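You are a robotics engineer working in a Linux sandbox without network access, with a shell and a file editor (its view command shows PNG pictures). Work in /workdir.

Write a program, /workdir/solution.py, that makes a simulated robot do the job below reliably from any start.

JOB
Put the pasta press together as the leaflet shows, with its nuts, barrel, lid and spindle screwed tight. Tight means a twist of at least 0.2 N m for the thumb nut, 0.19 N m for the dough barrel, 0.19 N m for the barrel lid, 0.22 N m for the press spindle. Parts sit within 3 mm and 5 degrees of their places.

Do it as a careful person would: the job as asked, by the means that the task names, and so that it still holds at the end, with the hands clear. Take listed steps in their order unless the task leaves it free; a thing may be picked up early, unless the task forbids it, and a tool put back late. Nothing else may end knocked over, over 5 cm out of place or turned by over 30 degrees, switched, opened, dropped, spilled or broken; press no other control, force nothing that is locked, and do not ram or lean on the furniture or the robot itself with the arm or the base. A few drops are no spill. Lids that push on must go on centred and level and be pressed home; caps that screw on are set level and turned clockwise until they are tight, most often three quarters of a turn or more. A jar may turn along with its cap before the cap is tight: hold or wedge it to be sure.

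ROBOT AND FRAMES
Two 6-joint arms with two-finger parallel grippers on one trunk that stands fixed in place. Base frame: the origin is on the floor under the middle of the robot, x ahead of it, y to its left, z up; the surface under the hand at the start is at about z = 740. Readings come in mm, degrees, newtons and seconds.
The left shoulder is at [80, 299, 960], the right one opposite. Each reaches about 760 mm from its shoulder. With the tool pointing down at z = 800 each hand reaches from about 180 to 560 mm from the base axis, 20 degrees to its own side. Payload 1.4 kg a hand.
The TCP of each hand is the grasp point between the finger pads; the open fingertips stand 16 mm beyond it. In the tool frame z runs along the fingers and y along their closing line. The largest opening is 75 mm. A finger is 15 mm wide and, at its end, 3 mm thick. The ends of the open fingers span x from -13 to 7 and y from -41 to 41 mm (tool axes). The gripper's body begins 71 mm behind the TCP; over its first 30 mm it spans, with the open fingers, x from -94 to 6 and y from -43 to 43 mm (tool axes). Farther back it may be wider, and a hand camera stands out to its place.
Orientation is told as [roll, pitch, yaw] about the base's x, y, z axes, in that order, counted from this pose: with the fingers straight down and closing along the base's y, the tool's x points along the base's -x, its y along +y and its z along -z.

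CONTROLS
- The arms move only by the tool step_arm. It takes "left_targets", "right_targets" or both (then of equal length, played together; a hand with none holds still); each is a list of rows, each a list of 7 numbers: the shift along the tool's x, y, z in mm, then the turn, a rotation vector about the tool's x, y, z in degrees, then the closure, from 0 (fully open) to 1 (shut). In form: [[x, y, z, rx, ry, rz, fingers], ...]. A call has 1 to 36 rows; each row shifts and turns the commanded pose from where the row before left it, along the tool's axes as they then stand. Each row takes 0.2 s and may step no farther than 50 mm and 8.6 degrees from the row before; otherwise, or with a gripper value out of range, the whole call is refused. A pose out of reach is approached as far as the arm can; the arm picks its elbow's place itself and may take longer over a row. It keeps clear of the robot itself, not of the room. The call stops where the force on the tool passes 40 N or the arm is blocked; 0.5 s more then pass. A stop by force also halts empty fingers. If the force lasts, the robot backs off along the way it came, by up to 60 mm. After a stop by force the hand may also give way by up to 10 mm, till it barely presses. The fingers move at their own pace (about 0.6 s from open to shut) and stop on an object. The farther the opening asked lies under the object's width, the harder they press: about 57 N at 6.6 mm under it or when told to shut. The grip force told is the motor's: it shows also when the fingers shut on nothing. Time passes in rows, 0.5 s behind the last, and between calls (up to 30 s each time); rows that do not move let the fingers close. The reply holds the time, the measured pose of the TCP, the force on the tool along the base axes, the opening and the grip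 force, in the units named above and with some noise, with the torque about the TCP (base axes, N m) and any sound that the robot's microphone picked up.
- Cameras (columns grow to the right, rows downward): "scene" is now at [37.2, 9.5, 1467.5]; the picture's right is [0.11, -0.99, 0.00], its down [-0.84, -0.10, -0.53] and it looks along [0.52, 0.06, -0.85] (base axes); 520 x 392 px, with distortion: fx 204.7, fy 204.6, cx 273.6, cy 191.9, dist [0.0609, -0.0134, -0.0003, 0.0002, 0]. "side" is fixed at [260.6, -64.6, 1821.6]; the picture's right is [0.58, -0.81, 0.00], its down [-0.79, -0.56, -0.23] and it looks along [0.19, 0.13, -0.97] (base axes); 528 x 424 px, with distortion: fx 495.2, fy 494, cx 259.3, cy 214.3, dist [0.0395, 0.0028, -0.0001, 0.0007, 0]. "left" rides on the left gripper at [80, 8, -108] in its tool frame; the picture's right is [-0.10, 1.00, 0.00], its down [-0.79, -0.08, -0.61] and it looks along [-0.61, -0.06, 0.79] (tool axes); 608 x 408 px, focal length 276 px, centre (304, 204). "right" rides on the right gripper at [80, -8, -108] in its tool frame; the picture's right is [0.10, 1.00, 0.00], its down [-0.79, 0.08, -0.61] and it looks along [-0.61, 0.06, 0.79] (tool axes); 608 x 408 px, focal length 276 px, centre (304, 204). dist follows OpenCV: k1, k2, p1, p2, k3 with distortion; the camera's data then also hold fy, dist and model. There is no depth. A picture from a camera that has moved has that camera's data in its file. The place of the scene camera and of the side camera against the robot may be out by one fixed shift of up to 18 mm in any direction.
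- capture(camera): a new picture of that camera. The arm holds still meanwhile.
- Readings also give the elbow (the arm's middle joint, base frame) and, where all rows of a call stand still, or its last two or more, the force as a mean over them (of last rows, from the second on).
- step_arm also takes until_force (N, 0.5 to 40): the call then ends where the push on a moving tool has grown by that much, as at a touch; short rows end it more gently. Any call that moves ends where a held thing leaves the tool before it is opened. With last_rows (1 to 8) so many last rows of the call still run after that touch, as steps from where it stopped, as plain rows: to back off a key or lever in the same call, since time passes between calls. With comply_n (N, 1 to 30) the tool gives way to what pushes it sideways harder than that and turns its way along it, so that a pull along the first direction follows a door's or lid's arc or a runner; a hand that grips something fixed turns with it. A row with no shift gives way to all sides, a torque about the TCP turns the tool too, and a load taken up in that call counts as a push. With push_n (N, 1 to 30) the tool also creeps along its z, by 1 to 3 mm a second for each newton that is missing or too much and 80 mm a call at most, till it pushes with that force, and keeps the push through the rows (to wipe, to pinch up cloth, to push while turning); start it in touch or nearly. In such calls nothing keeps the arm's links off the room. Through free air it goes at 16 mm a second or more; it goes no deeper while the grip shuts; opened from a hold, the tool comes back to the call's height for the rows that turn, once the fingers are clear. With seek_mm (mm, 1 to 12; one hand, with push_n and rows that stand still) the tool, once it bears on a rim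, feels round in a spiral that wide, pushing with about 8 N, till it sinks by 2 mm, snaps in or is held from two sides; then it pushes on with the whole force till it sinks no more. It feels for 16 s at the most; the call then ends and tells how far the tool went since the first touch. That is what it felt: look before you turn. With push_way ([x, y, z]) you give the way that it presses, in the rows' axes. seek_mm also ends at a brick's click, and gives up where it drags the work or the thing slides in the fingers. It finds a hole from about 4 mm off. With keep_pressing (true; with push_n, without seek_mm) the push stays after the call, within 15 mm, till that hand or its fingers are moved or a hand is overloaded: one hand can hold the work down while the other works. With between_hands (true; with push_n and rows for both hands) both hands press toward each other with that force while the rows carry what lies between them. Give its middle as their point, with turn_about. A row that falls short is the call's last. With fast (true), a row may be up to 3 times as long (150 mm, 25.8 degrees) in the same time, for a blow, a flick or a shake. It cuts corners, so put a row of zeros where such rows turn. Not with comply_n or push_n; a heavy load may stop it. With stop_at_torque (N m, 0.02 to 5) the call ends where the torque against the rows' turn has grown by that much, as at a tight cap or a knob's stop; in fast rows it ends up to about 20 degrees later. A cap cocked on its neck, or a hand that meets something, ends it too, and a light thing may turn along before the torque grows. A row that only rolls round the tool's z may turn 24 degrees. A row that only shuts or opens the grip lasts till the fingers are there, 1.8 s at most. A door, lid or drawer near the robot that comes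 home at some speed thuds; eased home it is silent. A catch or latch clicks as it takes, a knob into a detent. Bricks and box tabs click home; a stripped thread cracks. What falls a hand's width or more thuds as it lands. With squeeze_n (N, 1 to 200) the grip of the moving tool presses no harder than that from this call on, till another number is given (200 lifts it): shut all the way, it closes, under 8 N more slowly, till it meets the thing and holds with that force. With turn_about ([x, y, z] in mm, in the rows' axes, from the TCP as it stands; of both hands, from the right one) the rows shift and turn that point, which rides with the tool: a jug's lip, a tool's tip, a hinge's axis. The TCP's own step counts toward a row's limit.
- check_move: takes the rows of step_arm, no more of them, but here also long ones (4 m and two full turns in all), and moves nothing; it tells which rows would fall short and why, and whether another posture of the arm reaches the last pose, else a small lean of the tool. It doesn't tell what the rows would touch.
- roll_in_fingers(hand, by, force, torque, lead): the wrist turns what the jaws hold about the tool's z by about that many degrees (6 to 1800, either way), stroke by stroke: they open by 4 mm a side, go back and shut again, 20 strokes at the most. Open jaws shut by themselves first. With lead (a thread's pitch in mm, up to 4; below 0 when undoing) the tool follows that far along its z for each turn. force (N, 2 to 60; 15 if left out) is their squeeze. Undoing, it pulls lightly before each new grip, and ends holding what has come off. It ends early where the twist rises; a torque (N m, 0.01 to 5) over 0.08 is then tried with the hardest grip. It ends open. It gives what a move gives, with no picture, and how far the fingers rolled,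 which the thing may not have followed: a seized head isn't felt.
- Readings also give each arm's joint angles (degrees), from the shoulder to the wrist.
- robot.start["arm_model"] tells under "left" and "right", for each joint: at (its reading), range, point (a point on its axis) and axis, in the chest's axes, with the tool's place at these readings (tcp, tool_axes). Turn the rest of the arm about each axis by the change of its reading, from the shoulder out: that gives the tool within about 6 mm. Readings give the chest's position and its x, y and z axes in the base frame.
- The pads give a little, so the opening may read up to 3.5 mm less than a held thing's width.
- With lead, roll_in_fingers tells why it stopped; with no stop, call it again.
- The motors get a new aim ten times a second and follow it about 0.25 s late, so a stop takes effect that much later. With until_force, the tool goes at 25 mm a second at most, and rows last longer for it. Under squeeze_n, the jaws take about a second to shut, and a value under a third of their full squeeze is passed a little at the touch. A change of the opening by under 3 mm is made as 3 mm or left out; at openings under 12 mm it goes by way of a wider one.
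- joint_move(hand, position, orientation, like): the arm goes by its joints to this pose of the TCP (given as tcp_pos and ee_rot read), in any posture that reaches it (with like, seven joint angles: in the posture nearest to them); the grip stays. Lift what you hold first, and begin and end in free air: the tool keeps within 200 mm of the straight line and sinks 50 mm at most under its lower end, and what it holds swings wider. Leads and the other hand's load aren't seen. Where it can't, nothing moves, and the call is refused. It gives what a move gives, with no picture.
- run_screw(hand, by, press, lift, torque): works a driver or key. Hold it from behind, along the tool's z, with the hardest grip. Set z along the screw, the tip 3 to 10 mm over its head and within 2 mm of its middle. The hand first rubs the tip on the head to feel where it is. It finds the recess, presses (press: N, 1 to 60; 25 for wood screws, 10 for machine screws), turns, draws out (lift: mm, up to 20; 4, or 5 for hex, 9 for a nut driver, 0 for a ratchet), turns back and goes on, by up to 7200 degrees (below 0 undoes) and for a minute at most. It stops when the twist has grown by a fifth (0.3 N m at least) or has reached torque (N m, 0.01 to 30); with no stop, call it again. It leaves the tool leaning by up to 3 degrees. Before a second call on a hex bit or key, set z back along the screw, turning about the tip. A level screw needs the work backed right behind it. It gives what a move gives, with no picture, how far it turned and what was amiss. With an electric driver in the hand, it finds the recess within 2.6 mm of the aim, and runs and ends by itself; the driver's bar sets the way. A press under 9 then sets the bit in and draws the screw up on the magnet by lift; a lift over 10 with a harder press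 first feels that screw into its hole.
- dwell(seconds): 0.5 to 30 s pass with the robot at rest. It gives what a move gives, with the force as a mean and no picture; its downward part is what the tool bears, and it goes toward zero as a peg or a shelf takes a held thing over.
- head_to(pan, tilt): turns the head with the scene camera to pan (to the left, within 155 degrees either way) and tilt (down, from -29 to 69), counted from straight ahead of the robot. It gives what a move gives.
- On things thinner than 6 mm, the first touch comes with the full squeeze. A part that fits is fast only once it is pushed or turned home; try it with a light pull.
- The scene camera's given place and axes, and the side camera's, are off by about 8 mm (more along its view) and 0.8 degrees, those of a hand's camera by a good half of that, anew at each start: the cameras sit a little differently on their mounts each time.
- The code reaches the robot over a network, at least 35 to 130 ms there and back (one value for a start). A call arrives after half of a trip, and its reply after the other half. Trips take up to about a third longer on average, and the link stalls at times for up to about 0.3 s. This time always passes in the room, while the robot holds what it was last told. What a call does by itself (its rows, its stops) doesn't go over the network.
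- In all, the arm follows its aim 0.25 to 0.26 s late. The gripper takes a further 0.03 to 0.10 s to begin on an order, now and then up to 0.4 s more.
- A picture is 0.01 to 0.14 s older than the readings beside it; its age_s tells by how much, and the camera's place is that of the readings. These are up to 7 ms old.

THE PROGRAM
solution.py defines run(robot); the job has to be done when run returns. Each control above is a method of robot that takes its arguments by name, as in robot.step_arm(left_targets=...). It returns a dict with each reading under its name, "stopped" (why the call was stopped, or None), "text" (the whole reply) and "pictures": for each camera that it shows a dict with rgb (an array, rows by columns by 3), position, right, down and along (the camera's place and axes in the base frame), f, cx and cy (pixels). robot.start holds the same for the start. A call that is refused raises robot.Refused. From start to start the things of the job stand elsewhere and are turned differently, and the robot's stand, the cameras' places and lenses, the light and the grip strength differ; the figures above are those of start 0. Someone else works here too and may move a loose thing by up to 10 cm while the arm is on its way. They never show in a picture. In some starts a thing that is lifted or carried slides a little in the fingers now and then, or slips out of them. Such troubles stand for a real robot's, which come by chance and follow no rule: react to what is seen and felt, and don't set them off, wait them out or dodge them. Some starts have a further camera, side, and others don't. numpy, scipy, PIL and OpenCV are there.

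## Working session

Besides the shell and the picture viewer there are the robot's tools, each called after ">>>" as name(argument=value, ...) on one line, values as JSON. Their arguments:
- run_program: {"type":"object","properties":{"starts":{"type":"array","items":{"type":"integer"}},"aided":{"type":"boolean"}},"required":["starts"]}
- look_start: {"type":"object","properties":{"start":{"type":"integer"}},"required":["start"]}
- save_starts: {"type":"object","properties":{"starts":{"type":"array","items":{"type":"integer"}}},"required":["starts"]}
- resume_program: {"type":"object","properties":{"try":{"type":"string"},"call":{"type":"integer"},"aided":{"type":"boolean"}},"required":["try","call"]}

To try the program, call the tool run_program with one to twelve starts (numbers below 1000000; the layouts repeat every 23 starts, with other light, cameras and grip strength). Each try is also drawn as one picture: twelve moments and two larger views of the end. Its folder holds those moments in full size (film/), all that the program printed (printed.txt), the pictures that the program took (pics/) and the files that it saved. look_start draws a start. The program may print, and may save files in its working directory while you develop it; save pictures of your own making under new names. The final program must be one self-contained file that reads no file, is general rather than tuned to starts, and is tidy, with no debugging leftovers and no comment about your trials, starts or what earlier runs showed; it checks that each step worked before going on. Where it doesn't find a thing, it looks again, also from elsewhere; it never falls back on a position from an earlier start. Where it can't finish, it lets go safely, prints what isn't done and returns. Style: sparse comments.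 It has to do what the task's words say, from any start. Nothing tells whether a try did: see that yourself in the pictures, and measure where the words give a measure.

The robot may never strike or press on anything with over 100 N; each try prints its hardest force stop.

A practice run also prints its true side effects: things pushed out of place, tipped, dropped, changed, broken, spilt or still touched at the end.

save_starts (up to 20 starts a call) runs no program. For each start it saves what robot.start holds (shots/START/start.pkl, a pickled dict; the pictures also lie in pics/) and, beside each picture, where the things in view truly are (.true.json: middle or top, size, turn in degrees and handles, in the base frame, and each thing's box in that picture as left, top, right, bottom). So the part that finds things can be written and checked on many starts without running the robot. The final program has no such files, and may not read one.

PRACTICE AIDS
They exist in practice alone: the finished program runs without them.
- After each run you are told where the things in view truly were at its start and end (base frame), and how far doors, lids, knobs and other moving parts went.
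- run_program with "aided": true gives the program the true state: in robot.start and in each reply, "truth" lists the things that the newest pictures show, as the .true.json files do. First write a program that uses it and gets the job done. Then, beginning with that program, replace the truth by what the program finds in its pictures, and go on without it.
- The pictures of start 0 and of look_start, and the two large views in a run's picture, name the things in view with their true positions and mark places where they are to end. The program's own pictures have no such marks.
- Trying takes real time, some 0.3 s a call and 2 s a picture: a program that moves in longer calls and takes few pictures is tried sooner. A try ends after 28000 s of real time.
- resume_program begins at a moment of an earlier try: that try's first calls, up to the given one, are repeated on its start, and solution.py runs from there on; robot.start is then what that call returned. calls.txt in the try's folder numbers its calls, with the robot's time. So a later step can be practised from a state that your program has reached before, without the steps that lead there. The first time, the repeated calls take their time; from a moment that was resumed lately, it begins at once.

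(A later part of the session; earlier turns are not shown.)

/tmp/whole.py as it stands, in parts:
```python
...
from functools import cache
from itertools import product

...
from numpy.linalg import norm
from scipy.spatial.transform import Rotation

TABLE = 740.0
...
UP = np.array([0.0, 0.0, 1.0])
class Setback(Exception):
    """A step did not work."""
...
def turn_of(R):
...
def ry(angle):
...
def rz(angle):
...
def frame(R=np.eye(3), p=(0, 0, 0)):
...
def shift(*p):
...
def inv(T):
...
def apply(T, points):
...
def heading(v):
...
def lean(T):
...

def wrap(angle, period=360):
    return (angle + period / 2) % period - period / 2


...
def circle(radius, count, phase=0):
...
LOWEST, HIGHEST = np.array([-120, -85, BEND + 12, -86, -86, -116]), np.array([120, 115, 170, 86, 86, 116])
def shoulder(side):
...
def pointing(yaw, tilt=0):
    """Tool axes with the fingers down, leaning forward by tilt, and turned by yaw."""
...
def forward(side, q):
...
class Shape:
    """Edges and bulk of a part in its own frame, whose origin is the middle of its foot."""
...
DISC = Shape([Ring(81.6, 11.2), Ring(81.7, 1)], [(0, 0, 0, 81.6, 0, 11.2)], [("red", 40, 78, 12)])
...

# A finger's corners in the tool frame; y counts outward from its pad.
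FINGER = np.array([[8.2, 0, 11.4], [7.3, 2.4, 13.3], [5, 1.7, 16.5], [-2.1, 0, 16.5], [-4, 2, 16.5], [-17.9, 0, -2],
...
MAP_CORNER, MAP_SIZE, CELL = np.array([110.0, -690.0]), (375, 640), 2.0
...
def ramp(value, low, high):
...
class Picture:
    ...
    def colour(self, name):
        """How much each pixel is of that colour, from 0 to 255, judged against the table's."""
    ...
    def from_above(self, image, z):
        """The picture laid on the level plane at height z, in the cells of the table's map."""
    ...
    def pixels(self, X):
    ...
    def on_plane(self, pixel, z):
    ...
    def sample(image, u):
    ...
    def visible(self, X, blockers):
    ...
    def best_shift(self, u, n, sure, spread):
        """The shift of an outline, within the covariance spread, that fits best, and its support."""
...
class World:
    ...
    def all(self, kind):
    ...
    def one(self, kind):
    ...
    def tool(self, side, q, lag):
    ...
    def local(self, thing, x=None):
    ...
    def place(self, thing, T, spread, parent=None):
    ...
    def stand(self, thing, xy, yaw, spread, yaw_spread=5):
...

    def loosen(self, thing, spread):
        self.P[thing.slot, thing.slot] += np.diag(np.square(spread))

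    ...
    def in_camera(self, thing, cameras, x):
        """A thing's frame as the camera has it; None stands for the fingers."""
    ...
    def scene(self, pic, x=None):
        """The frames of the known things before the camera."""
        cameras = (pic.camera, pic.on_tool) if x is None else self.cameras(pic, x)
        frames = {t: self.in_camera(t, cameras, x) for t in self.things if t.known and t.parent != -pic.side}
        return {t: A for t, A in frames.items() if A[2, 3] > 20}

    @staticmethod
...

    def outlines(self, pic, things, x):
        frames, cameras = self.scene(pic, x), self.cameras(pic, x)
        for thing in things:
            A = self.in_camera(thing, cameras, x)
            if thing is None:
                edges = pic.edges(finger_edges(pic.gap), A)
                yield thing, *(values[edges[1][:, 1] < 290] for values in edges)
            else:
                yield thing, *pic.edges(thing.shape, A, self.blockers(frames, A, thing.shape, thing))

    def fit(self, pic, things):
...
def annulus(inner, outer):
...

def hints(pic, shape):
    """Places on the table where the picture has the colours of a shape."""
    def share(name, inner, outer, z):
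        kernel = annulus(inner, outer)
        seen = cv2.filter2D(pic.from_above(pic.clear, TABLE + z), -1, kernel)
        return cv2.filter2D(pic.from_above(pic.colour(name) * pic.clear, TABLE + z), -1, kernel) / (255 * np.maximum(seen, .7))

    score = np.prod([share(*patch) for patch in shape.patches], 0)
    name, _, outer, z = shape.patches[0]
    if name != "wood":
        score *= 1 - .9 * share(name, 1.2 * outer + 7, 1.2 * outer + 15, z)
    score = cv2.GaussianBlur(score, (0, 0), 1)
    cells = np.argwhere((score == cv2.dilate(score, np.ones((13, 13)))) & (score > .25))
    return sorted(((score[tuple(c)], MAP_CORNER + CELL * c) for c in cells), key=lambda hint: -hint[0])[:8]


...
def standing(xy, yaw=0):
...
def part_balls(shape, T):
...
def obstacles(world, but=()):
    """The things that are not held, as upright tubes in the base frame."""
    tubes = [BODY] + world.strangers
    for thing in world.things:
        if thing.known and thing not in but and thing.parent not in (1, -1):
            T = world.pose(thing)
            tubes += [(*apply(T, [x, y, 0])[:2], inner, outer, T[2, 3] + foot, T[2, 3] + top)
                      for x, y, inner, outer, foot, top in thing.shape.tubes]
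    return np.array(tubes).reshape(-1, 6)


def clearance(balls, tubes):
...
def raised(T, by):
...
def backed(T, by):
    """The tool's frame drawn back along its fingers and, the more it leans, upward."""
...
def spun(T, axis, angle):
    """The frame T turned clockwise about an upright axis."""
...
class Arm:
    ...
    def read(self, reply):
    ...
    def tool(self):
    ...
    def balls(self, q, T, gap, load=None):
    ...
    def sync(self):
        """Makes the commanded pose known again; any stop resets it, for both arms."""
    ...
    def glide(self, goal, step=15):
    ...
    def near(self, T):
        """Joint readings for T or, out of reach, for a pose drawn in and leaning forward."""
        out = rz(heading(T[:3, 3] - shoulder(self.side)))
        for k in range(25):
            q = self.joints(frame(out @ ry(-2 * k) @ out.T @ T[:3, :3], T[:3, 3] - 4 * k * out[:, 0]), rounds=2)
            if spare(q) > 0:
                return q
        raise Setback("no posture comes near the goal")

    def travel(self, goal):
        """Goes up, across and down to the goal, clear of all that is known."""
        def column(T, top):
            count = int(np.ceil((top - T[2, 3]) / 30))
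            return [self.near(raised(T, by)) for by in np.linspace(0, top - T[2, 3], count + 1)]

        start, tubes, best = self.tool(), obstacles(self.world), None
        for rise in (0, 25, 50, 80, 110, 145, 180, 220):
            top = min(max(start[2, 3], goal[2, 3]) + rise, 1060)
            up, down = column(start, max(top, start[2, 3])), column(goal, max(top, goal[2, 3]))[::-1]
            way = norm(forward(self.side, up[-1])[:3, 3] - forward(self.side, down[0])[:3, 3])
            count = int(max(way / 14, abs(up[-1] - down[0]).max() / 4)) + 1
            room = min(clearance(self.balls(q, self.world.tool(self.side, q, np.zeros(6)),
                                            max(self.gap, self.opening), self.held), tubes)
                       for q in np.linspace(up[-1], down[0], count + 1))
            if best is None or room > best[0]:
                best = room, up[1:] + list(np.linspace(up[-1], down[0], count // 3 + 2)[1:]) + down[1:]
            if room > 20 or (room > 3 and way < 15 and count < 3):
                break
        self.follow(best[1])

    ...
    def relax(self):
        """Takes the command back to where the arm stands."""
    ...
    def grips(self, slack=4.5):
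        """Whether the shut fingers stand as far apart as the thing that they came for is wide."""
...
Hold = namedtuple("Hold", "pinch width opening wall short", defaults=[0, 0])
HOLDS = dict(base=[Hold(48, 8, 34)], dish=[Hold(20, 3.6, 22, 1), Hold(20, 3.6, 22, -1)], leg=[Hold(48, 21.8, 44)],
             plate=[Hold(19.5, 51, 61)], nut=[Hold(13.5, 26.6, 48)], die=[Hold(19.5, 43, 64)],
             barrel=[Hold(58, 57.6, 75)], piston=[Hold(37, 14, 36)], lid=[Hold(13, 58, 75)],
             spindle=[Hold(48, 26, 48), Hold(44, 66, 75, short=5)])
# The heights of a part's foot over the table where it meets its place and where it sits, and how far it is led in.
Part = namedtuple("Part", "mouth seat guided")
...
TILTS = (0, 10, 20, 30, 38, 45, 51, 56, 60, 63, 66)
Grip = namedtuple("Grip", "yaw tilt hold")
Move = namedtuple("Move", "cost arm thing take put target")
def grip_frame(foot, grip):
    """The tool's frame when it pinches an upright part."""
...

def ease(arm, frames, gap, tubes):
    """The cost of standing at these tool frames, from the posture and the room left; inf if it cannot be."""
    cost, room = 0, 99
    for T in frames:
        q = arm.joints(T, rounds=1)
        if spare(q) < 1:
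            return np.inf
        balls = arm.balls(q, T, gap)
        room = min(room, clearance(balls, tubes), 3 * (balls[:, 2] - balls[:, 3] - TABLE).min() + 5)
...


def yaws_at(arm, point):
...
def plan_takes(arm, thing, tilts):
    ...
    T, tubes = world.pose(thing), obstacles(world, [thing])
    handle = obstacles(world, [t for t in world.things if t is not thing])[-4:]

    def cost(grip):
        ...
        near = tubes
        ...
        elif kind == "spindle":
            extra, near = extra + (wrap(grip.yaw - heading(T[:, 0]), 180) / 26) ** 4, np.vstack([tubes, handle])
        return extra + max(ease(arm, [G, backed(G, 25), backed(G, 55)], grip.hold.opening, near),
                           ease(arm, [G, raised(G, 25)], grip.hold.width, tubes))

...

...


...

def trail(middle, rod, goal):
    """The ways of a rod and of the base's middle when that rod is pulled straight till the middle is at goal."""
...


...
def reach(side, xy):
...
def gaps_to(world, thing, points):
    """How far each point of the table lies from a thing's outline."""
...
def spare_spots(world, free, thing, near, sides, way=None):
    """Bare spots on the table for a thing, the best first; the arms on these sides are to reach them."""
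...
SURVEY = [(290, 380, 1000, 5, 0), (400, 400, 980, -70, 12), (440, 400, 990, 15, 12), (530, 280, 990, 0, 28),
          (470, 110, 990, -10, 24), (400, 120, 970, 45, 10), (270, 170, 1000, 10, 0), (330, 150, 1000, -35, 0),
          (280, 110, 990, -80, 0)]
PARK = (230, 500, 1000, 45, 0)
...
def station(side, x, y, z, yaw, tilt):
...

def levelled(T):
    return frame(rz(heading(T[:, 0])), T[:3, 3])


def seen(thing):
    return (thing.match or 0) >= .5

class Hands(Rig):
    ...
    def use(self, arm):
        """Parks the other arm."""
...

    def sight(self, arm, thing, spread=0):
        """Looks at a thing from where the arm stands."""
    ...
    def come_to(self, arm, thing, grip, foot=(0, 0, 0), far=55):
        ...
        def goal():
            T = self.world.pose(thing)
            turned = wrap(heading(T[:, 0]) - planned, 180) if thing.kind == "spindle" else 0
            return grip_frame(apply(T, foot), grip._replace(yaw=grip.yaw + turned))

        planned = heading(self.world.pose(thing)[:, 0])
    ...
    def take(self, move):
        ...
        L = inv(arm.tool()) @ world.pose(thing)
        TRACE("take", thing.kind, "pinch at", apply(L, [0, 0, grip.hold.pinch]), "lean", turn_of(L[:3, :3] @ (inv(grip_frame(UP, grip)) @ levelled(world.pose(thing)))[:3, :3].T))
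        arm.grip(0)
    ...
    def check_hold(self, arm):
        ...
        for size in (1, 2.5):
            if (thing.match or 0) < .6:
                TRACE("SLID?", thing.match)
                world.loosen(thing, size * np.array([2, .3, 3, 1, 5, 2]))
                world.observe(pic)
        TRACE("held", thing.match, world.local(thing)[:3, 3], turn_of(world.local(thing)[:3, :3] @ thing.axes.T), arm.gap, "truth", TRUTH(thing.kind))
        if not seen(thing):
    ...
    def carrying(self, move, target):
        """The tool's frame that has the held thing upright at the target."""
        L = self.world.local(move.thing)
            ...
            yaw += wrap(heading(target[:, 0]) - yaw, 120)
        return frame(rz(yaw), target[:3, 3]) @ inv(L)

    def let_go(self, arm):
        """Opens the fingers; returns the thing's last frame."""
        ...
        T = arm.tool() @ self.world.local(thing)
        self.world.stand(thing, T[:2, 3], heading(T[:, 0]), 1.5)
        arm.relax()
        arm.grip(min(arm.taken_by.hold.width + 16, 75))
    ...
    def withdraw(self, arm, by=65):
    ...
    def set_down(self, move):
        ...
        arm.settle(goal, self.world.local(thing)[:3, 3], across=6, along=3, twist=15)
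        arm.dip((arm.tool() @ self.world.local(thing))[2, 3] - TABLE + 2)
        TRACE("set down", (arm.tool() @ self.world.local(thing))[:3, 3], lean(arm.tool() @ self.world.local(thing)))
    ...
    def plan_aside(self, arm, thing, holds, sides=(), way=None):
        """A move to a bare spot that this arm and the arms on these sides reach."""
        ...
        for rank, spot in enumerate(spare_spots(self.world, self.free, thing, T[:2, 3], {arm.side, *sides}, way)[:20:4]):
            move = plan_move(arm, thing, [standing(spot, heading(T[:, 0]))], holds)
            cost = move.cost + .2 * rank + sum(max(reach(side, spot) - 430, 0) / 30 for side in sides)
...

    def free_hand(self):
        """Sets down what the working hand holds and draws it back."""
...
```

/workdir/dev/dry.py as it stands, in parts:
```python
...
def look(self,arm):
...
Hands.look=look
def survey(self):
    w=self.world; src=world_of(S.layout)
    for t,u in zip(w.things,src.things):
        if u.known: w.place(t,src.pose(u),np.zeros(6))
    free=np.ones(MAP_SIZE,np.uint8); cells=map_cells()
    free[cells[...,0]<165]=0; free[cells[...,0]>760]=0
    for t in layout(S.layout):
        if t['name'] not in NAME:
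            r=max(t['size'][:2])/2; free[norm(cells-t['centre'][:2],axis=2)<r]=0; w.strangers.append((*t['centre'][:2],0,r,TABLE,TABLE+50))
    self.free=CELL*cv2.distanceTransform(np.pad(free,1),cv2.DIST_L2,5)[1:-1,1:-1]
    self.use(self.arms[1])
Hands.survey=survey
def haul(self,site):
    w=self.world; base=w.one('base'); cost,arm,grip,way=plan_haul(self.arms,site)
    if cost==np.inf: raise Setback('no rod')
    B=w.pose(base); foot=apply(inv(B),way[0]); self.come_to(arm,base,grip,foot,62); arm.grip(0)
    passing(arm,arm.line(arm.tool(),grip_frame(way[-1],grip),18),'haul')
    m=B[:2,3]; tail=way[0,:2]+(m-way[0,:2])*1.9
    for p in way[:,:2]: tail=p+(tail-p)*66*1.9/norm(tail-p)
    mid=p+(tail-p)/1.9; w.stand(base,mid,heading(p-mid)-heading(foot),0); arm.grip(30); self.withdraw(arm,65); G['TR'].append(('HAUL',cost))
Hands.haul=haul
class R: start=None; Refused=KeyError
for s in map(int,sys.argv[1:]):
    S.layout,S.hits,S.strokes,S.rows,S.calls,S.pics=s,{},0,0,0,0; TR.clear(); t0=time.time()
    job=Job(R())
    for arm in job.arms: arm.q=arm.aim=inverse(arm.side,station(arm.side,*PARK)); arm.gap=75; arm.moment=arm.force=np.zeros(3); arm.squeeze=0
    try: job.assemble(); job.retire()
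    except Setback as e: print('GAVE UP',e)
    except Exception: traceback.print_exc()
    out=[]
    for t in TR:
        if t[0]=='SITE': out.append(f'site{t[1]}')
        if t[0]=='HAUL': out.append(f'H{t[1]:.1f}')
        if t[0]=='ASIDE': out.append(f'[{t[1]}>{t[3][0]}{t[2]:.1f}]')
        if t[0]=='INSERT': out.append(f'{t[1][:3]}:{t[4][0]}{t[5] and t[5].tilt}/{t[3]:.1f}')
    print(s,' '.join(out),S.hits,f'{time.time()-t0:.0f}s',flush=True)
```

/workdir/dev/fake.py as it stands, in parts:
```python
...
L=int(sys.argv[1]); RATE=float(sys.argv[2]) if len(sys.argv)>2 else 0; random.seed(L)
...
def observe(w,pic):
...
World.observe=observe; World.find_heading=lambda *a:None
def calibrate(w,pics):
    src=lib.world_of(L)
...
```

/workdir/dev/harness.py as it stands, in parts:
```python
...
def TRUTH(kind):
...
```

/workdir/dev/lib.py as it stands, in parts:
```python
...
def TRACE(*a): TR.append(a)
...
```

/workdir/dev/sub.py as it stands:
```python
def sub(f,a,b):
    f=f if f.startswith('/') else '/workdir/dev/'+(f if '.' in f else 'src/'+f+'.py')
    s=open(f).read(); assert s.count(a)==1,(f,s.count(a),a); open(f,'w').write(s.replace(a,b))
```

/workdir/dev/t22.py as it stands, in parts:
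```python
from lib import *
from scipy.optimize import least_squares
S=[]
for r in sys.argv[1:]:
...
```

```bash
cd /workdir/dev; cat > e.py <<'E'
from sub import sub
def between(f,a,b,new):
    p=f'/workdir/dev/src/{f}.py'; s=open(p).read(); i=s.index(a); j=s.index(b,i) if b else len(s); open(p,'w').write(s[:i]+new+s[j:])
sub('a_geometry','from itertools import product','from itertools import islice, product')
sub('a_geometry','from scipy.spatial','from scipy.optimize import least_squares\nfrom scipy.spatial')
sub('a_geometry','''def wrap(angle''','''def toppled(T):
    return lean(T) > 45


def wrap(angle''')

sub('b_shapes','''# A finger's corners''','''# How far from upright each part can come to rest after a fall.
TIPS = dict(leg=(90,), nut=(90, 180), die=(90,), barrel=(90, 180), piston=(90, 126), lid=(90, 180), spindle=(90,))


def resting(shape, xy, yaw=0, tip=0, floor=TABLE):
    """The frame of a part that rests with its middle over xy, its top tipped toward the heading yaw."""
    R = rz(yaw) @ ry(tip) @ rz(90 * (tip > 0))
    lowest = min(z * R[2, 2] - outer * norm(R[:2, 2]) for *_, outer, foot, top in shape.tubes for z in (foot, top))
    return frame(R, [*(xy - R[:2, 2] * shape.height / 2), floor - lowest])


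def moved(edge, T):
    if isinstance(edge, Bar):
        return edge._replace(a=apply(T, edge.a), b=apply(T, edge.b))
    x, y, z = apply(T, [edge.x, edge.y, edge.z])
    return edge._replace(x=x, y=y, z=z, axes=T[:3, :3] @ edge.axes)


def tubes_at(shape, T):
    """The bulk of a shape at T, as upright tubes."""
    if toppled(T):
        middle = apply(T, UP * shape.height / 2)
        return [(*middle[:2], 0, np.hypot(shape.radius, shape.height / 2), TABLE, 2 * middle[2] - TABLE + 5)]
    return [(*apply(T, [x, y, 0])[:2], inner, outer, T[2, 3] + foot, T[2, 3] + top)
            for x, y, inner, outer, foot, top in shape.tubes]


# A finger's corners''')

sub('c_vision','''    def loosen(self, thing, spread):''','''    def lay(self, thing, T, spread):
        """Notes that a thing is loose at T, be it toppled or perched on the press."""
        if toppled(T) or T[2, 3] > TABLE + 8:
            self.place(thing, T, [spread, spread, 1, 2, 2, 4])
        else:
            self.stand(thing, T[:2, 3], heading(T[:, 0]), spread)

    def with_riders(self, thing):
        """One shape for a thing and all that is fixed to it."""
        parts = [(thing.shape, np.eye(4))] + [(t.shape, self.local(t)) for t in self.things if t.parent is thing]
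        if len(parts) == 1:
            return thing.shape
        return Shape([moved(edge, T) for shape, T in parts for edge in shape.edges],
                     [tube for shape, T in parts for tube in tubes_at(shape, T)], thing.shape.patches, 360)

    def loosen(self, thing, spread):''')
sub('c_vision','''        frames = {t: self.in_camera(t, cameras, x) for t in self.things if t.known and t.parent != -pic.side}
''','''        frames = {t: self.in_camera(t, cameras, x) for t in self.things
                  if t.known and t.parent != -pic.side and getattr(t.parent, "known", True)}
''')
sub('c_vision','''    def outlines(self, pic, things, x):''','''    def reconsider(self, pic, thing, spread):
        """Fits a picture again with a thing's place in doubt; keeps the result if it is clearly better."""
        x, P, matches = self.x.copy(), self.P.copy(), {t: t.match for t in self.things}
        self.loosen(thing, spread)
        self.observe(pic)
        if (thing.match or 0) < max((matches[thing] or 0) + .07, .5):
            self.x, self.P = x, P
            for t in self.things:
                t.match = matches[t]

    def outlines(self, pic, things, x):''')

between('d_finding','def hints(','def calibrate(','''def peaks(score, least):
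    """The highest spots of a map of the table, as (score, xy)."""
    cells = np.argwhere((score == cv2.dilate(score, np.ones((13, 13)))) & (score > least))
    return sorted(((score[tuple(c)], MAP_CORNER + CELL * c) for c in cells), key=best_first)[:8]


def best_first(scored):
    return -scored[0]


def hints(pic, shape, floor=TABLE):
    """Places where the picture has the colours of an upright shape."""
    def share(name, inner, outer, z):
        kernel = annulus(inner, outer)
        shown = cv2.filter2D(pic.from_above(pic.clear, floor + z), -1, kernel)
        coloured = cv2.filter2D(pic.from_above(pic.colour(name) * pic.clear, floor + z), -1, kernel)
        return coloured / (255 * np.maximum(shown, .7))

    score = np.prod([share(*patch) for patch in shape.patches], 0)
    name, _, outer, z = shape.patches[0]
    if name != "wood" and floor == TABLE:
        score *= 1 - .9 * share(name, 1.2 * outer + 7, 1.2 * outer + 15, z)
    return peaks(cv2.GaussianBlur(score, (0, 0), 1), .25)


def unexplained(world, pics, free):
    """Spots on the once bare table where the pictures show edges that belong to no known thing."""
    logs = count = 0
    for pic in pics:
        clear = pic.clear.copy()
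        for thing, A in world.scene(pic).items():
            rims = part_balls(thing.shape, A)[:, :3]
            if rims[:, 2].min() > 20:
                cv2.fillConvexPoly(clear, cv2.convexHull(np.int32(pic.pixels(rims))), 0)
        clear = cv2.erode(clear, np.ones((7, 7)))
        slope = np.sqrt(pic.slopes[..., 0] + pic.slopes[..., 2]) / (pic.image.mean(2) + 20)
        edges, shown = (cv2.GaussianBlur(pic.from_above(image, TABLE + 14) * (free > 4), (0, 0), 6)
                        for image in (ramp(slope, .04, .1) * clear, clear))
        logs, count = logs + shown ** 2 * np.log(edges / (shown + .1) + .02), count + shown ** 2
    return peaks(np.exp((logs + .3 * np.log(.02)) / (count + .3)), .06)


def likeness(world, pic, shape, T, slack, frames, by_colour):
    """How well a shape near the frame T explains a picture, with the shift that it asks for; None if unseen."""
    A = inv(pic.camera) @ T
    middle = apply(A, [[0, 0, shape.patches[0][3]]])
    if not 40 < middle[0, 2] < 600 or norm(pic.pixels(middle) - pic.centre) > 330:
        return None
    X, u, n, sure = pic.edges(shape, A)
    blockers = world.blockers(frames, A, shape)
    shown = pic.visible(X, blockers)
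    if np.average(shown, weights=sure) < .65:
        return None
    step, score = pic.best_shift(u[shown], n[shown], sure[shown], np.eye(2) * (slack * pic.f / middle[0, 2]) ** 2)

    def share(name, inner, outer, z, blockers):
        spots = np.vstack([circle(inner + (outer - inner) * k, 12, 60 * k) for k in (.2, .5, .8)])
        X = apply(A, np.c_[spots, np.full(len(spots), z)])
        X = X[pic.visible(X, blockers)]
        return pic.sample(pic.colour(name), pic.pixels(X) + step).mean() / 255 if len(X) >= 6 else .6

    if by_colour:
        score *= .25 + .75 * min(share(*patch, blockers) for patch in shape.patches)
    if by_colour and T[2, 3] < TABLE + 1:
        score *= ramp(share("wood", shape.radius + 5, shape.radius + 15, 0, blockers + [(shape, A)]), 0, .6)
    top = apply(pic.camera, middle[0])
    return max(score, 0), (pic.on_plane(pic.pixels(middle)[0] + step, top[2]) - top)[:2]


def verdict(world, scenes, shape, T, slack, by_colour=True):
    """The score of a place over all pictures, and the place made better."""
    fits = [fit for pic, frames in scenes if (fit := likeness(world, pic, shape, T, slack, frames, by_colour))]
    if not fits:
        return 0, T
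    scores = np.array([fit[0] for fit in fits])
    score = (scores ** 2).sum() / (scores.sum() + .1) * min(1, .3 + np.mean(scores > .2))
    return score, shift(*np.average([fit[1] for fit in fits], 0, scores ** 3 + 1e-9), 0) @ T


def best_turn(world, pics, shape, xy, slack):
    def score(yaw):
        return verdict(world, scenes, shape, resting(shape, xy, yaw), slack)[0]

    scenes = [(pic, {}) for pic in sorted(pics, key=lambda pic: norm(pic.camera[:2, 3] - xy))[:10]]
    return max(max(range(0, shape.period, 4), key=score) + np.arange(-2, 3), key=score)


def best_pose(world, pics, thing, xy):
    """Of all the ways to rest on the table near xy, the one whose edges fit the pictures best."""
    def judge(scenes, T, slack):
        return verdict(world, scenes, shape, T, slack, False)

    shape, scenes, fits = thing.shape, [(pic, world.scene(pic)) for pic in pics], []
    for tip in (0, *TIPS.get(thing.kind, ())):
        yaws = range(0, 360 if tip % 180 else shape.period or 1, 10)
        for scene in scenes[:2]:
            rough = sorted((judge([scene], resting(shape, xy, yaw, tip), 8) for yaw in yaws), key=best_first)
            for _, T in rough[:3]:
                middle = apply(T, UP * shape.height / 2)
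                fits += [judge(scenes, spun(T, middle, angle), 1.5) for angle in (-4, 0, 4)]
    TRACE("best pose", [(round(lean(T)), round(s, 2)) for s, T in sorted({round(lean(f[1])): f for f in sorted(fits, key=best_first)[::-1]}.values(), key=best_first)])
    return min(fits, key=best_first)[1]


def candidates(world, pics, thing, slack, floor=TABLE):
    """Likely places of an upright part on the table or, on a higher floor, on the press, as (score, frame)."""
    def vacant(xy):
        if floor == TABLE:
            return all(norm(xy - p) > t.shape.core for t, p in places.items() if t.parent is None)
        return (norm(xy - places[world.one("base")]) < DISC.radius
                and all(norm(xy - p) > shape.core for t, p in places.items() if t.kind == thing.kind))

    shape, scenes = world.with_riders(thing), [(pic, world.scene(pic)) for pic in pics]
    places, tried, found = {t: world.pose(t)[:2, 3] for t in world.things if t.known}, [], []
    for _, xy, pic in sorted(((*hint, pic) for pic in pics for hint in hints(pic, shape, floor)), key=best_first):
        if vacant(xy) and sum(norm(xy - p) < 6 + slack for p in tried) < 2:
            tried.append(xy)
            score, T = min((verdict(world, [(pic, {})], shape, resting(shape, xy, yaw, 0, floor), 2.5)
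                            for yaw in range(0, shape.period or 1, int(np.clip(shape.period / 18, 1, 10)))), key=best_first)
            if score > .15:
                found.append(verdict(world, scenes, shape, T, slack))
    return found


def locate(world, pics, slack, least=.3):
    """Gives the things whose places are not known the best free candidates."""
    kinds = {t.kind: t for t in world.things if not t.known}
    found = [(*c, kind) for kind, thing in kinds.items() for c in candidates(world, pics, thing, slack)]
    taken = []
    for score, T, kind in sorted(found, key=best_first):
        xy, thing = T[:2, 3], next((t for t in world.all(kind) if not t.known), None)
        if thing and score > least and all(norm(xy - p) > .8 * (r + thing.shape.core) for p, r in taken):
            shape, yaw = world.with_riders(thing), heading(world.pose(thing)[:, 0])
            if shape.period:
                yaw += wrap(best_turn(world, pics, shape, xy, 1.5) - yaw, shape.period)
            world.stand(thing, xy, yaw, slack + 1)
            taken.append((xy, shape.core))


''')
sub('d_finding','''            T = world.pose(thing)
            tubes += [(*apply(T, [x, y, 0])[:2], inner, outer, T[2, 3] + foot, T[2, 3] + top)
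                      for x, y, inner, outer, foot, top in thing.shape.tubes]
''','''            tubes += tubes_at(thing.shape, world.pose(thing))
''')

sub('e_arm','''        """Joint readings for T or, out of reach, for a pose drawn in and leaning forward."""
''','''        """Joint readings for T or, out of reach, for a pose drawn in and leaning forward, or else the nearest."""
        def miss(q):
            M = self.world.tool(self.side, q, np.zeros(6))
            return np.r_[M[:3, 3] - T[:3, 3], 2 * turn_of(M[:3, :3] @ T[:3, :3].T)]

''')
sub('e_arm','''        raise Setback("no posture comes near the goal")''','''        return least_squares(miss, np.clip(self.q, LOWEST + 1, HIGHEST - 1), bounds=(LOWEST, HIGHEST), ftol=1e-3).x''')
sub('e_arm','start, tubes, best = self.tool(), obstacles(self.world), None','start, tubes, best = self.tool(), np.vstack([obstacles(self.world), (0, 0, 0, 2000, 0, TABLE - 12)]), None')

F='f_plans'
sub(F,'''# The heights of a part's foot''','''LYING_HOLDS = dict(leg=Hold(45, 21.8, 42, short=4), barrel=Hold(52, 57.6, 75), piston=Hold(17, 44, 64),
                   spindle=Hold(45, 66, 75, short=2))
# The heights of a part's foot''')
sub(F,'''def ease(arm''','''def upended(T):
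    """The frame that the grips on a part at T are counted in: level if it stands, else tipped as the part is."""
    if not toppled(T):
        return shift(*T[:3, 3])
    return frame(ry(180) if lean(T) > 155 else rz(heading(T[:, 2])) @ ry(lean(T)), T[:3, 3])


def tool_on(T, grip):
    return upended(T) @ grip_frame(np.zeros(3), grip)


def ease(arm''')
sub(F,'''    handle = obstacles(world, [t for t in world.things if t is not thing])[-4:]
''','')
sub(F,'''            extra, near = extra + (wrap(grip.yaw - heading(T[:, 0]), 180) / 26) ** 4, np.vstack([tubes, handle])
''','''            extra += (wrap(grip.yaw - heading(T[:, 0]), 180) / 26) ** 4
            near = np.vstack([tubes, tubes_at(thing.shape, T)[-4:]])
''')
sub(F,'''def trail(middle''','''def plan_righting(arm, thing, spots):
    """The best move that stands a toppled part up at one of the spots, or lays it there so that the next can."""
    def cost(T, grip):
        G = tool_on(T, grip)
        return ease(arm, [G, backed(G, 25), backed(G, 55)], grip.hold.opening, tubes)

    def across(tilts, hold):
        return [Grip(90 - 90 * s, s * tilt, hold) for tilt in tilts for s in (1, -1)]

    shape, T, tubes = thing.shape, arm.world.pose(thing), obstacles(arm.world, [thing])
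    hold = LYING_HOLDS.get(thing.kind, HOLDS[thing.kind][0])
    raising, best = across((33, 38, 45, 51, 56, 60), hold), Move(np.inf, arm, thing, None, None, None)
    if lean(T) > 155:
        puts = across((125, 135, 142), hold._replace(pinch=shape.height - hold.pinch + 1.5))
        takes = [min((cost(T, take := put._replace(yaw=yaw)), take, put) for yaw in range(0, 360, 15)) for put in puts]
    else:
        takes = [(cost(T, grip), grip, grip) for grip in across(range(40, 150, 10), hold)]
        for (first, take), spot in product(sorted((cost(T, grip), grip) for grip in raising), spots):
            target = resting(shape, spot)
            for put in (take._replace(yaw=yaw) for yaw in yaws_at(arm, target[:3, 3])):
                if first < best.cost and (total := first + cost(target, put)) < best.cost:
                    best = Move(total, arm, thing, take, put, target)
    for spot, yaw in product(spots[:2], range(0, 360, 20)) if min(takes)[0] + 5 < best.cost else ():
        target = resting(shape, spot, yaw, 90)
        then = 5 + min(cost(target, grip) for grip in raising[2:])
        for first, take, put in takes:
            if first + then < best.cost and (total := first + then + cost(target, put)) < best.cost:
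                best = Move(total, arm, thing, take, put, target)
    return best


def trail(middle''')
sub(F,'''    T = world.pose(thing)
    return np.min([norm(points - apply(T, [x, y, 0])[:2], axis=-1) - r for x, y, _, r, _, _ in thing.shape.tubes], 0)''',
'''    return np.min([norm(points - [x, y], axis=-1) - r for x, y, _, r, _, _ in tubes_at(thing.shape, world.pose(thing))], 0)''')

G='g_hands'
between(G,'def levelled(','def seen(','')
sub(G,'''def seen(thing):
    return (thing.match or 0) >= .5''','''def seen(thing, least=.5):
    return (thing.match or 0) >= least''')
sub(G,'''GAZE = ''','''FLOORS = dict(base=(12, 95), dish=(20,), plate=(82,), barrel=(159,))  # where a falling part may land on the press
GAZE = ''')
between(G,'    def survey(self)','    def sight(self','''    def survey(self):
        """Pictures of the whole table, each time from other places."""
        change, pics = np.array([-15, 20, 0, 12, 3]) * (0, 1, -1)[self.rounds % 3], []
        self.rounds += 1
        for arm in self.arms:
            self.use(arm)
            arm.opening = 75
            for pose in SURVEY + [PARK]:
                arm.travel(station(arm.side, *(pose + change)))
                pics.append(arm.look() if self.free is None else self.look(arm))
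        return pics

    def pick_out(self, pics):
        """Finds upright things whose places are not known."""
        world = self.world
        missing = [t for t in world.things if not t.known]
        locate(world, pics, 2)
        found = [t for t in missing if t.known]
        for pic in pics if found else ():
            world.observe(pic)
        world.strangers = [s for s in world.strangers if all(gaps_to(world, t, np.array(s[:2])) > 30 for t in found)]
        TRACE("picked out", [(t.kind, t.known and self.world.pose(t)[:2, 3]) for t in missing])

    def views(self, point, distance, low=0, turned=None):
        """Pictures of a point from several sides, some of them from lower down."""
        arm = min(self.arms, key=lambda arm: reach(arm.side, point[:2]) - 90 * (arm is self.active))
        self.use(arm)
        arm.opening, tubes = 75, obstacles(self.world)
        for aside, tilt in ((0, 0), (-40, low), (40, low), (80, 0), (-80, 0)):
            R = pointing(heading(point - shoulder(arm.side)) + aside, tilt)
            T = frame(R, point - distance * R @ GAZE)
            if reach(arm.side, T[:2, 3]) > 215:
                q = arm.near(T)
                if clearance(arm.balls(q, self.world.tool(arm.side, q, np.zeros(6)), 75), tubes) > 12:
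                    arm.travel(T)
                    yield self.look(arm, turned)

    def inspect(self, thing):
        """Measures anew how a part sits on the press; tells whether it is seen there."""
        top, matches = apply(self.world.pose(thing), UP * thing.shape.height), []
        self.world.loosen(thing, [1, 1, 3, 2, 2, 4 * (thing.shape.period > 0)])
        for _ in self.views(top, 60 + .5 * (TABLE + 160 - top[2]), 20, thing):
            if thing.match is not None:
                matches.append(thing.match)
            if len(matches) > 1 and not .45 < np.mean(matches) < .7:
                break
        TRACE("inspected", thing.kind, np.array(matches), self.world.local(thing)[:3, 3], TRUTH(thing.kind))
        return bool(matches) and np.mean(matches) > .62

    def examine(self, thing, T):
        """Looks closely at a place; tells whether the part is there, and notes how it rests."""
        world, matches = self.world, []
        world.lay(thing, T, 0)
        pics = list(islice(self.views(T[:3, 3] + 12 * UP, 60 + thing.shape.height, 22), 3))
        thing.known = False
        if pics:
            world.lay(thing, T if T[2, 3] > TABLE + 1 else best_pose(world, pics, thing, T[:2, 3]), 2.5)
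        for pic in pics * 2:
            world.observe(pic)
            if thing.match is not None:
                matches.append(thing.match)
        thing.known = bool(matches) and np.mean(matches) > .62
        TRACE("examined", thing.kind, np.array(matches), apply(world.pose(thing), UP * thing.shape.height / 2), lean(world.pose(thing)), TRUTH(thing.kind))
        return thing.known

    def spot(self, thing, pics, fell_on_press, tried):
        """Looks for a thing in these pictures, and examines the likeliest places not yet tried."""
        world = self.world
        if thing.kind == "base":
            self.pick_out(pics)
            return thing.known
        floors = [TABLE + z for kind, heights in FLOORS.items() for z in heights
                  if fell_on_press and (kind == "base" or world.one(kind).fitted)]
        upright = sorted((c for z in [TABLE] + floors for c in candidates(world, pics, thing, 2, z)), key=best_first)
        odd = unexplained(world, pics, self.free)
        TRACE("spots", [(round(s, 2), T[:3, 3].round()) for s, T in upright[:3]], [(round(s, 2), xy) for s, xy in odd[:4]])
        places = [T for score, T in upright if score > .27][:2] + [resting(thing.shape, xy) for _, xy in odd]
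        for T in islice((T for T in places if all(norm(T[:3, 3] - p) > 12 for p in tried)), 2 + len(pics) // 6):
            tried.append(T[:3, 3])
            if self.examine(thing, T):
                return True
        return False

    def refind(self, thing):
        """Looks for a thing round where it was, then all over the table."""
        last, pics, tried = np.r_[self.world.pose(thing)[:2, 3], TABLE], [], []
        over_press = gaps_to(self.world, self.world.one("base"), last[:2]) < 40
        thing.known = False
        for pic in self.views(last, 285):
            pics.append(pic)
            if len(pics) > 1 and self.spot(thing, pics, over_press, tried):
                return
        if not self.spot(thing, self.survey(), True, tried):
            raise Setback(f"the {thing.kind} was not found")

''')
sub(G,'''            turned = wrap(heading(T[:, 0]) - planned, 180) if thing.kind == "spindle" else 0
            return grip_frame(apply(T, foot), grip._replace(yaw=grip.yaw + turned))
''','''            turned = wrap(heading(T[:, 0]) - planned, 180) if thing.kind == "spindle" and not toppled(T) else 0
            return tool_on(T @ shift(*foot), grip._replace(yaw=grip.yaw + turned))
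''')
sub(G,''', "lean", turn_of(L[:3, :3] @ (inv(grip_frame(UP, grip)) @ levelled(world.pose(thing)))[:3, :3].T))''',''', "lean", turn_of(arm.tool()[:3, :3] @ tool_on(world.pose(thing), grip)[:3, :3].T))''')
sub(G,'''            if (thing.match or 0) < .6:
                TRACE("SLID?", thing.match)
                world.loosen(thing, size * np.array([2, .3, 3, 1, 5, 2]))
                world.observe(pic)
''','''            if not seen(thing, .87 if size == 1 else .7):
                world.reconsider(pic, thing, size * np.array([1.5, .2, 2.5, .6, 3, 1.2]))
''')
sub(G,'''"""The tool's frame that has the held thing upright at the target."""''','''"""The tool's frame that has the held thing at the target."""''')
sub(G,'return frame(rz(yaw), target[:3, 3]) @ inv(L)','return upended(target) @ frame(rz(yaw)) @ inv(L)')
sub(G,'''        self.world.stand(thing, T[:2, 3], heading(T[:, 0]), 1.5)
        arm.relax()''','''        self.world.lay(thing, T, 1.5)
        arm.relax()''')
sub(G,'[2, 3] - TABLE + 2)','[2, 3] - move.target[2, 3] + 2)')
sub(G,'[standing(spot, heading(T[:, 0]))]','[resting(thing.shape, spot, heading(T[:, 0]))]')
between(G,'    def free_hand(self)','    def haul(self','''    def stand_up(self, thing):
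        """Sets a toppled part upright, in up to three moves."""
        world = self.world
        for _ in range(3):
            if toppled(T := world.pose(thing)):
                move = min((plan_righting(arm, thing, spare_spots(world, self.free, thing, T[:2, 3], [arm.side])[:24:8])
                            for arm in self.arms), key=lambda m: m.cost)
                TRACE("RIGHTING", thing.kind, move.cost, move.arm.name, move.take, move.put, None if move.target is None else (move.target[:3, 3], lean(move.target)))
                if move.cost == np.inf:
                    break
                self.take(move)
                self.set_down(move)
        if toppled(world.pose(thing)):
            raise Setback(f"there is no way to stand the {thing.kind} up")

    def free_hand(self):
        """Sets down what the working hand holds and draws it back."""
        arm = self.active
        thing = arm.held
        arm.sync()
        if thing and arm.grips(8) and abs(arm.taken_by.tilt) <= TILTS[-1]:
            move = self.plan_aside(arm, thing, [[(0, arm.taken_by)]])
            if move.cost < np.inf:
                self.set_down(move)
                return
        if thing and arm.grips(8):
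            arm.glide(raised(arm.tool(), TABLE - part_balls(thing.shape, arm.tool() @ self.world.local(thing))[:, 2].min()))
        if thing:
            self.let_go(arm)
        elif arm.opening < arm.gap + 5 < 75:
            arm.grip(min(arm.gap + 18, 75))
        if arm.tool()[2, 3] < 985:
            self.withdraw(arm, 75)

''')
E
python e.py; grep -n "standing(\|nearest_arm\|levelled" src/*.py fake.py harness.py lib.py dry.py
```

```text
src/g_hands.py:17:def levelled(T):
src/g_hands.py:89:    def nearest_arm(self, point):
src/g_hands.py:96:        for _ in self.views(self.nearest_arm(top), top, 60 + .5 * (TABLE + 160 - top[2]), thing):
src/g_hands.py:105:        for pic in self.views(self.nearest_arm(last), last, 285):
src/g_hands.py:146:        TRACE("take", thing.kind, "pinch at", apply(L, [0, 0, grip.hold.pinch]), "lean", turn_of(L[:3, :3] @ (inv(grip_frame(UP, grip)) @ levelled(world.pose(thing)))[:3, :3].T))
src/g_hands.py:213:            move = plan_move(arm, thing, [standing(spot, heading(T[:, 0]))], holds)Traceback (most recent call last):
  File "/workdir/dev/e.py", line 213, in <module>
    sub('d_finding','''            T = world.pose(thing)
    ~~~^^^^^^^^^^^^^^^^^^^^^^^^^^^^^^^^^^^^^^^^^^^^^^^^^
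                tubes += [(*apply(T, [x, y, 0])[:2], inner, outer, T[2, 3] + foot, T[2, 3] + top)
                ^^^^^^^^^^^^^^^^^^^^^^^^^^^^^^^^^^^^^^^^^^^^^^^^^^^^^^^^^^^^^^^^^^^^^^^^^^^^^^^^^
                          for x, y, inner, outer, foot, top in thing.shape.tubes]
                          ^^^^^^^^^^^^^^^^^^^^^^^^^^^^^^^^^^^^^^^^^^^^^^^^^^^^^^^
    ''','''            tubes += tubes_at(thing.shape, world.pose(thing))
    ^^^^^^^^^^^^^^^^^^^^^^^^^^^^^^^^^^^^^^^^^^^^^^^^^^^^^^^^^^^^^^^^^^^^
    ''')
    ^^^^
  File "/workdir/dev/sub.py", line 3, in sub
    s=open(f).read(); assert s.count(a)==1,(f,s.count(a),a); open(f,'w').write(s.replace(a,b))
                             ^^^^^^^^^^^^^
AssertionError: ('/workdir/dev/src/d_finding.py', 0, '            T = world.pose(thing)\n            tubes += [(*apply(T, [x, y, 0])[:2], inner, outer, T[2, 3] + foot, T[2, 3] + top)\n                      for x, y, inner, outer, foot, top in thing.shape.tubes]\n')
```

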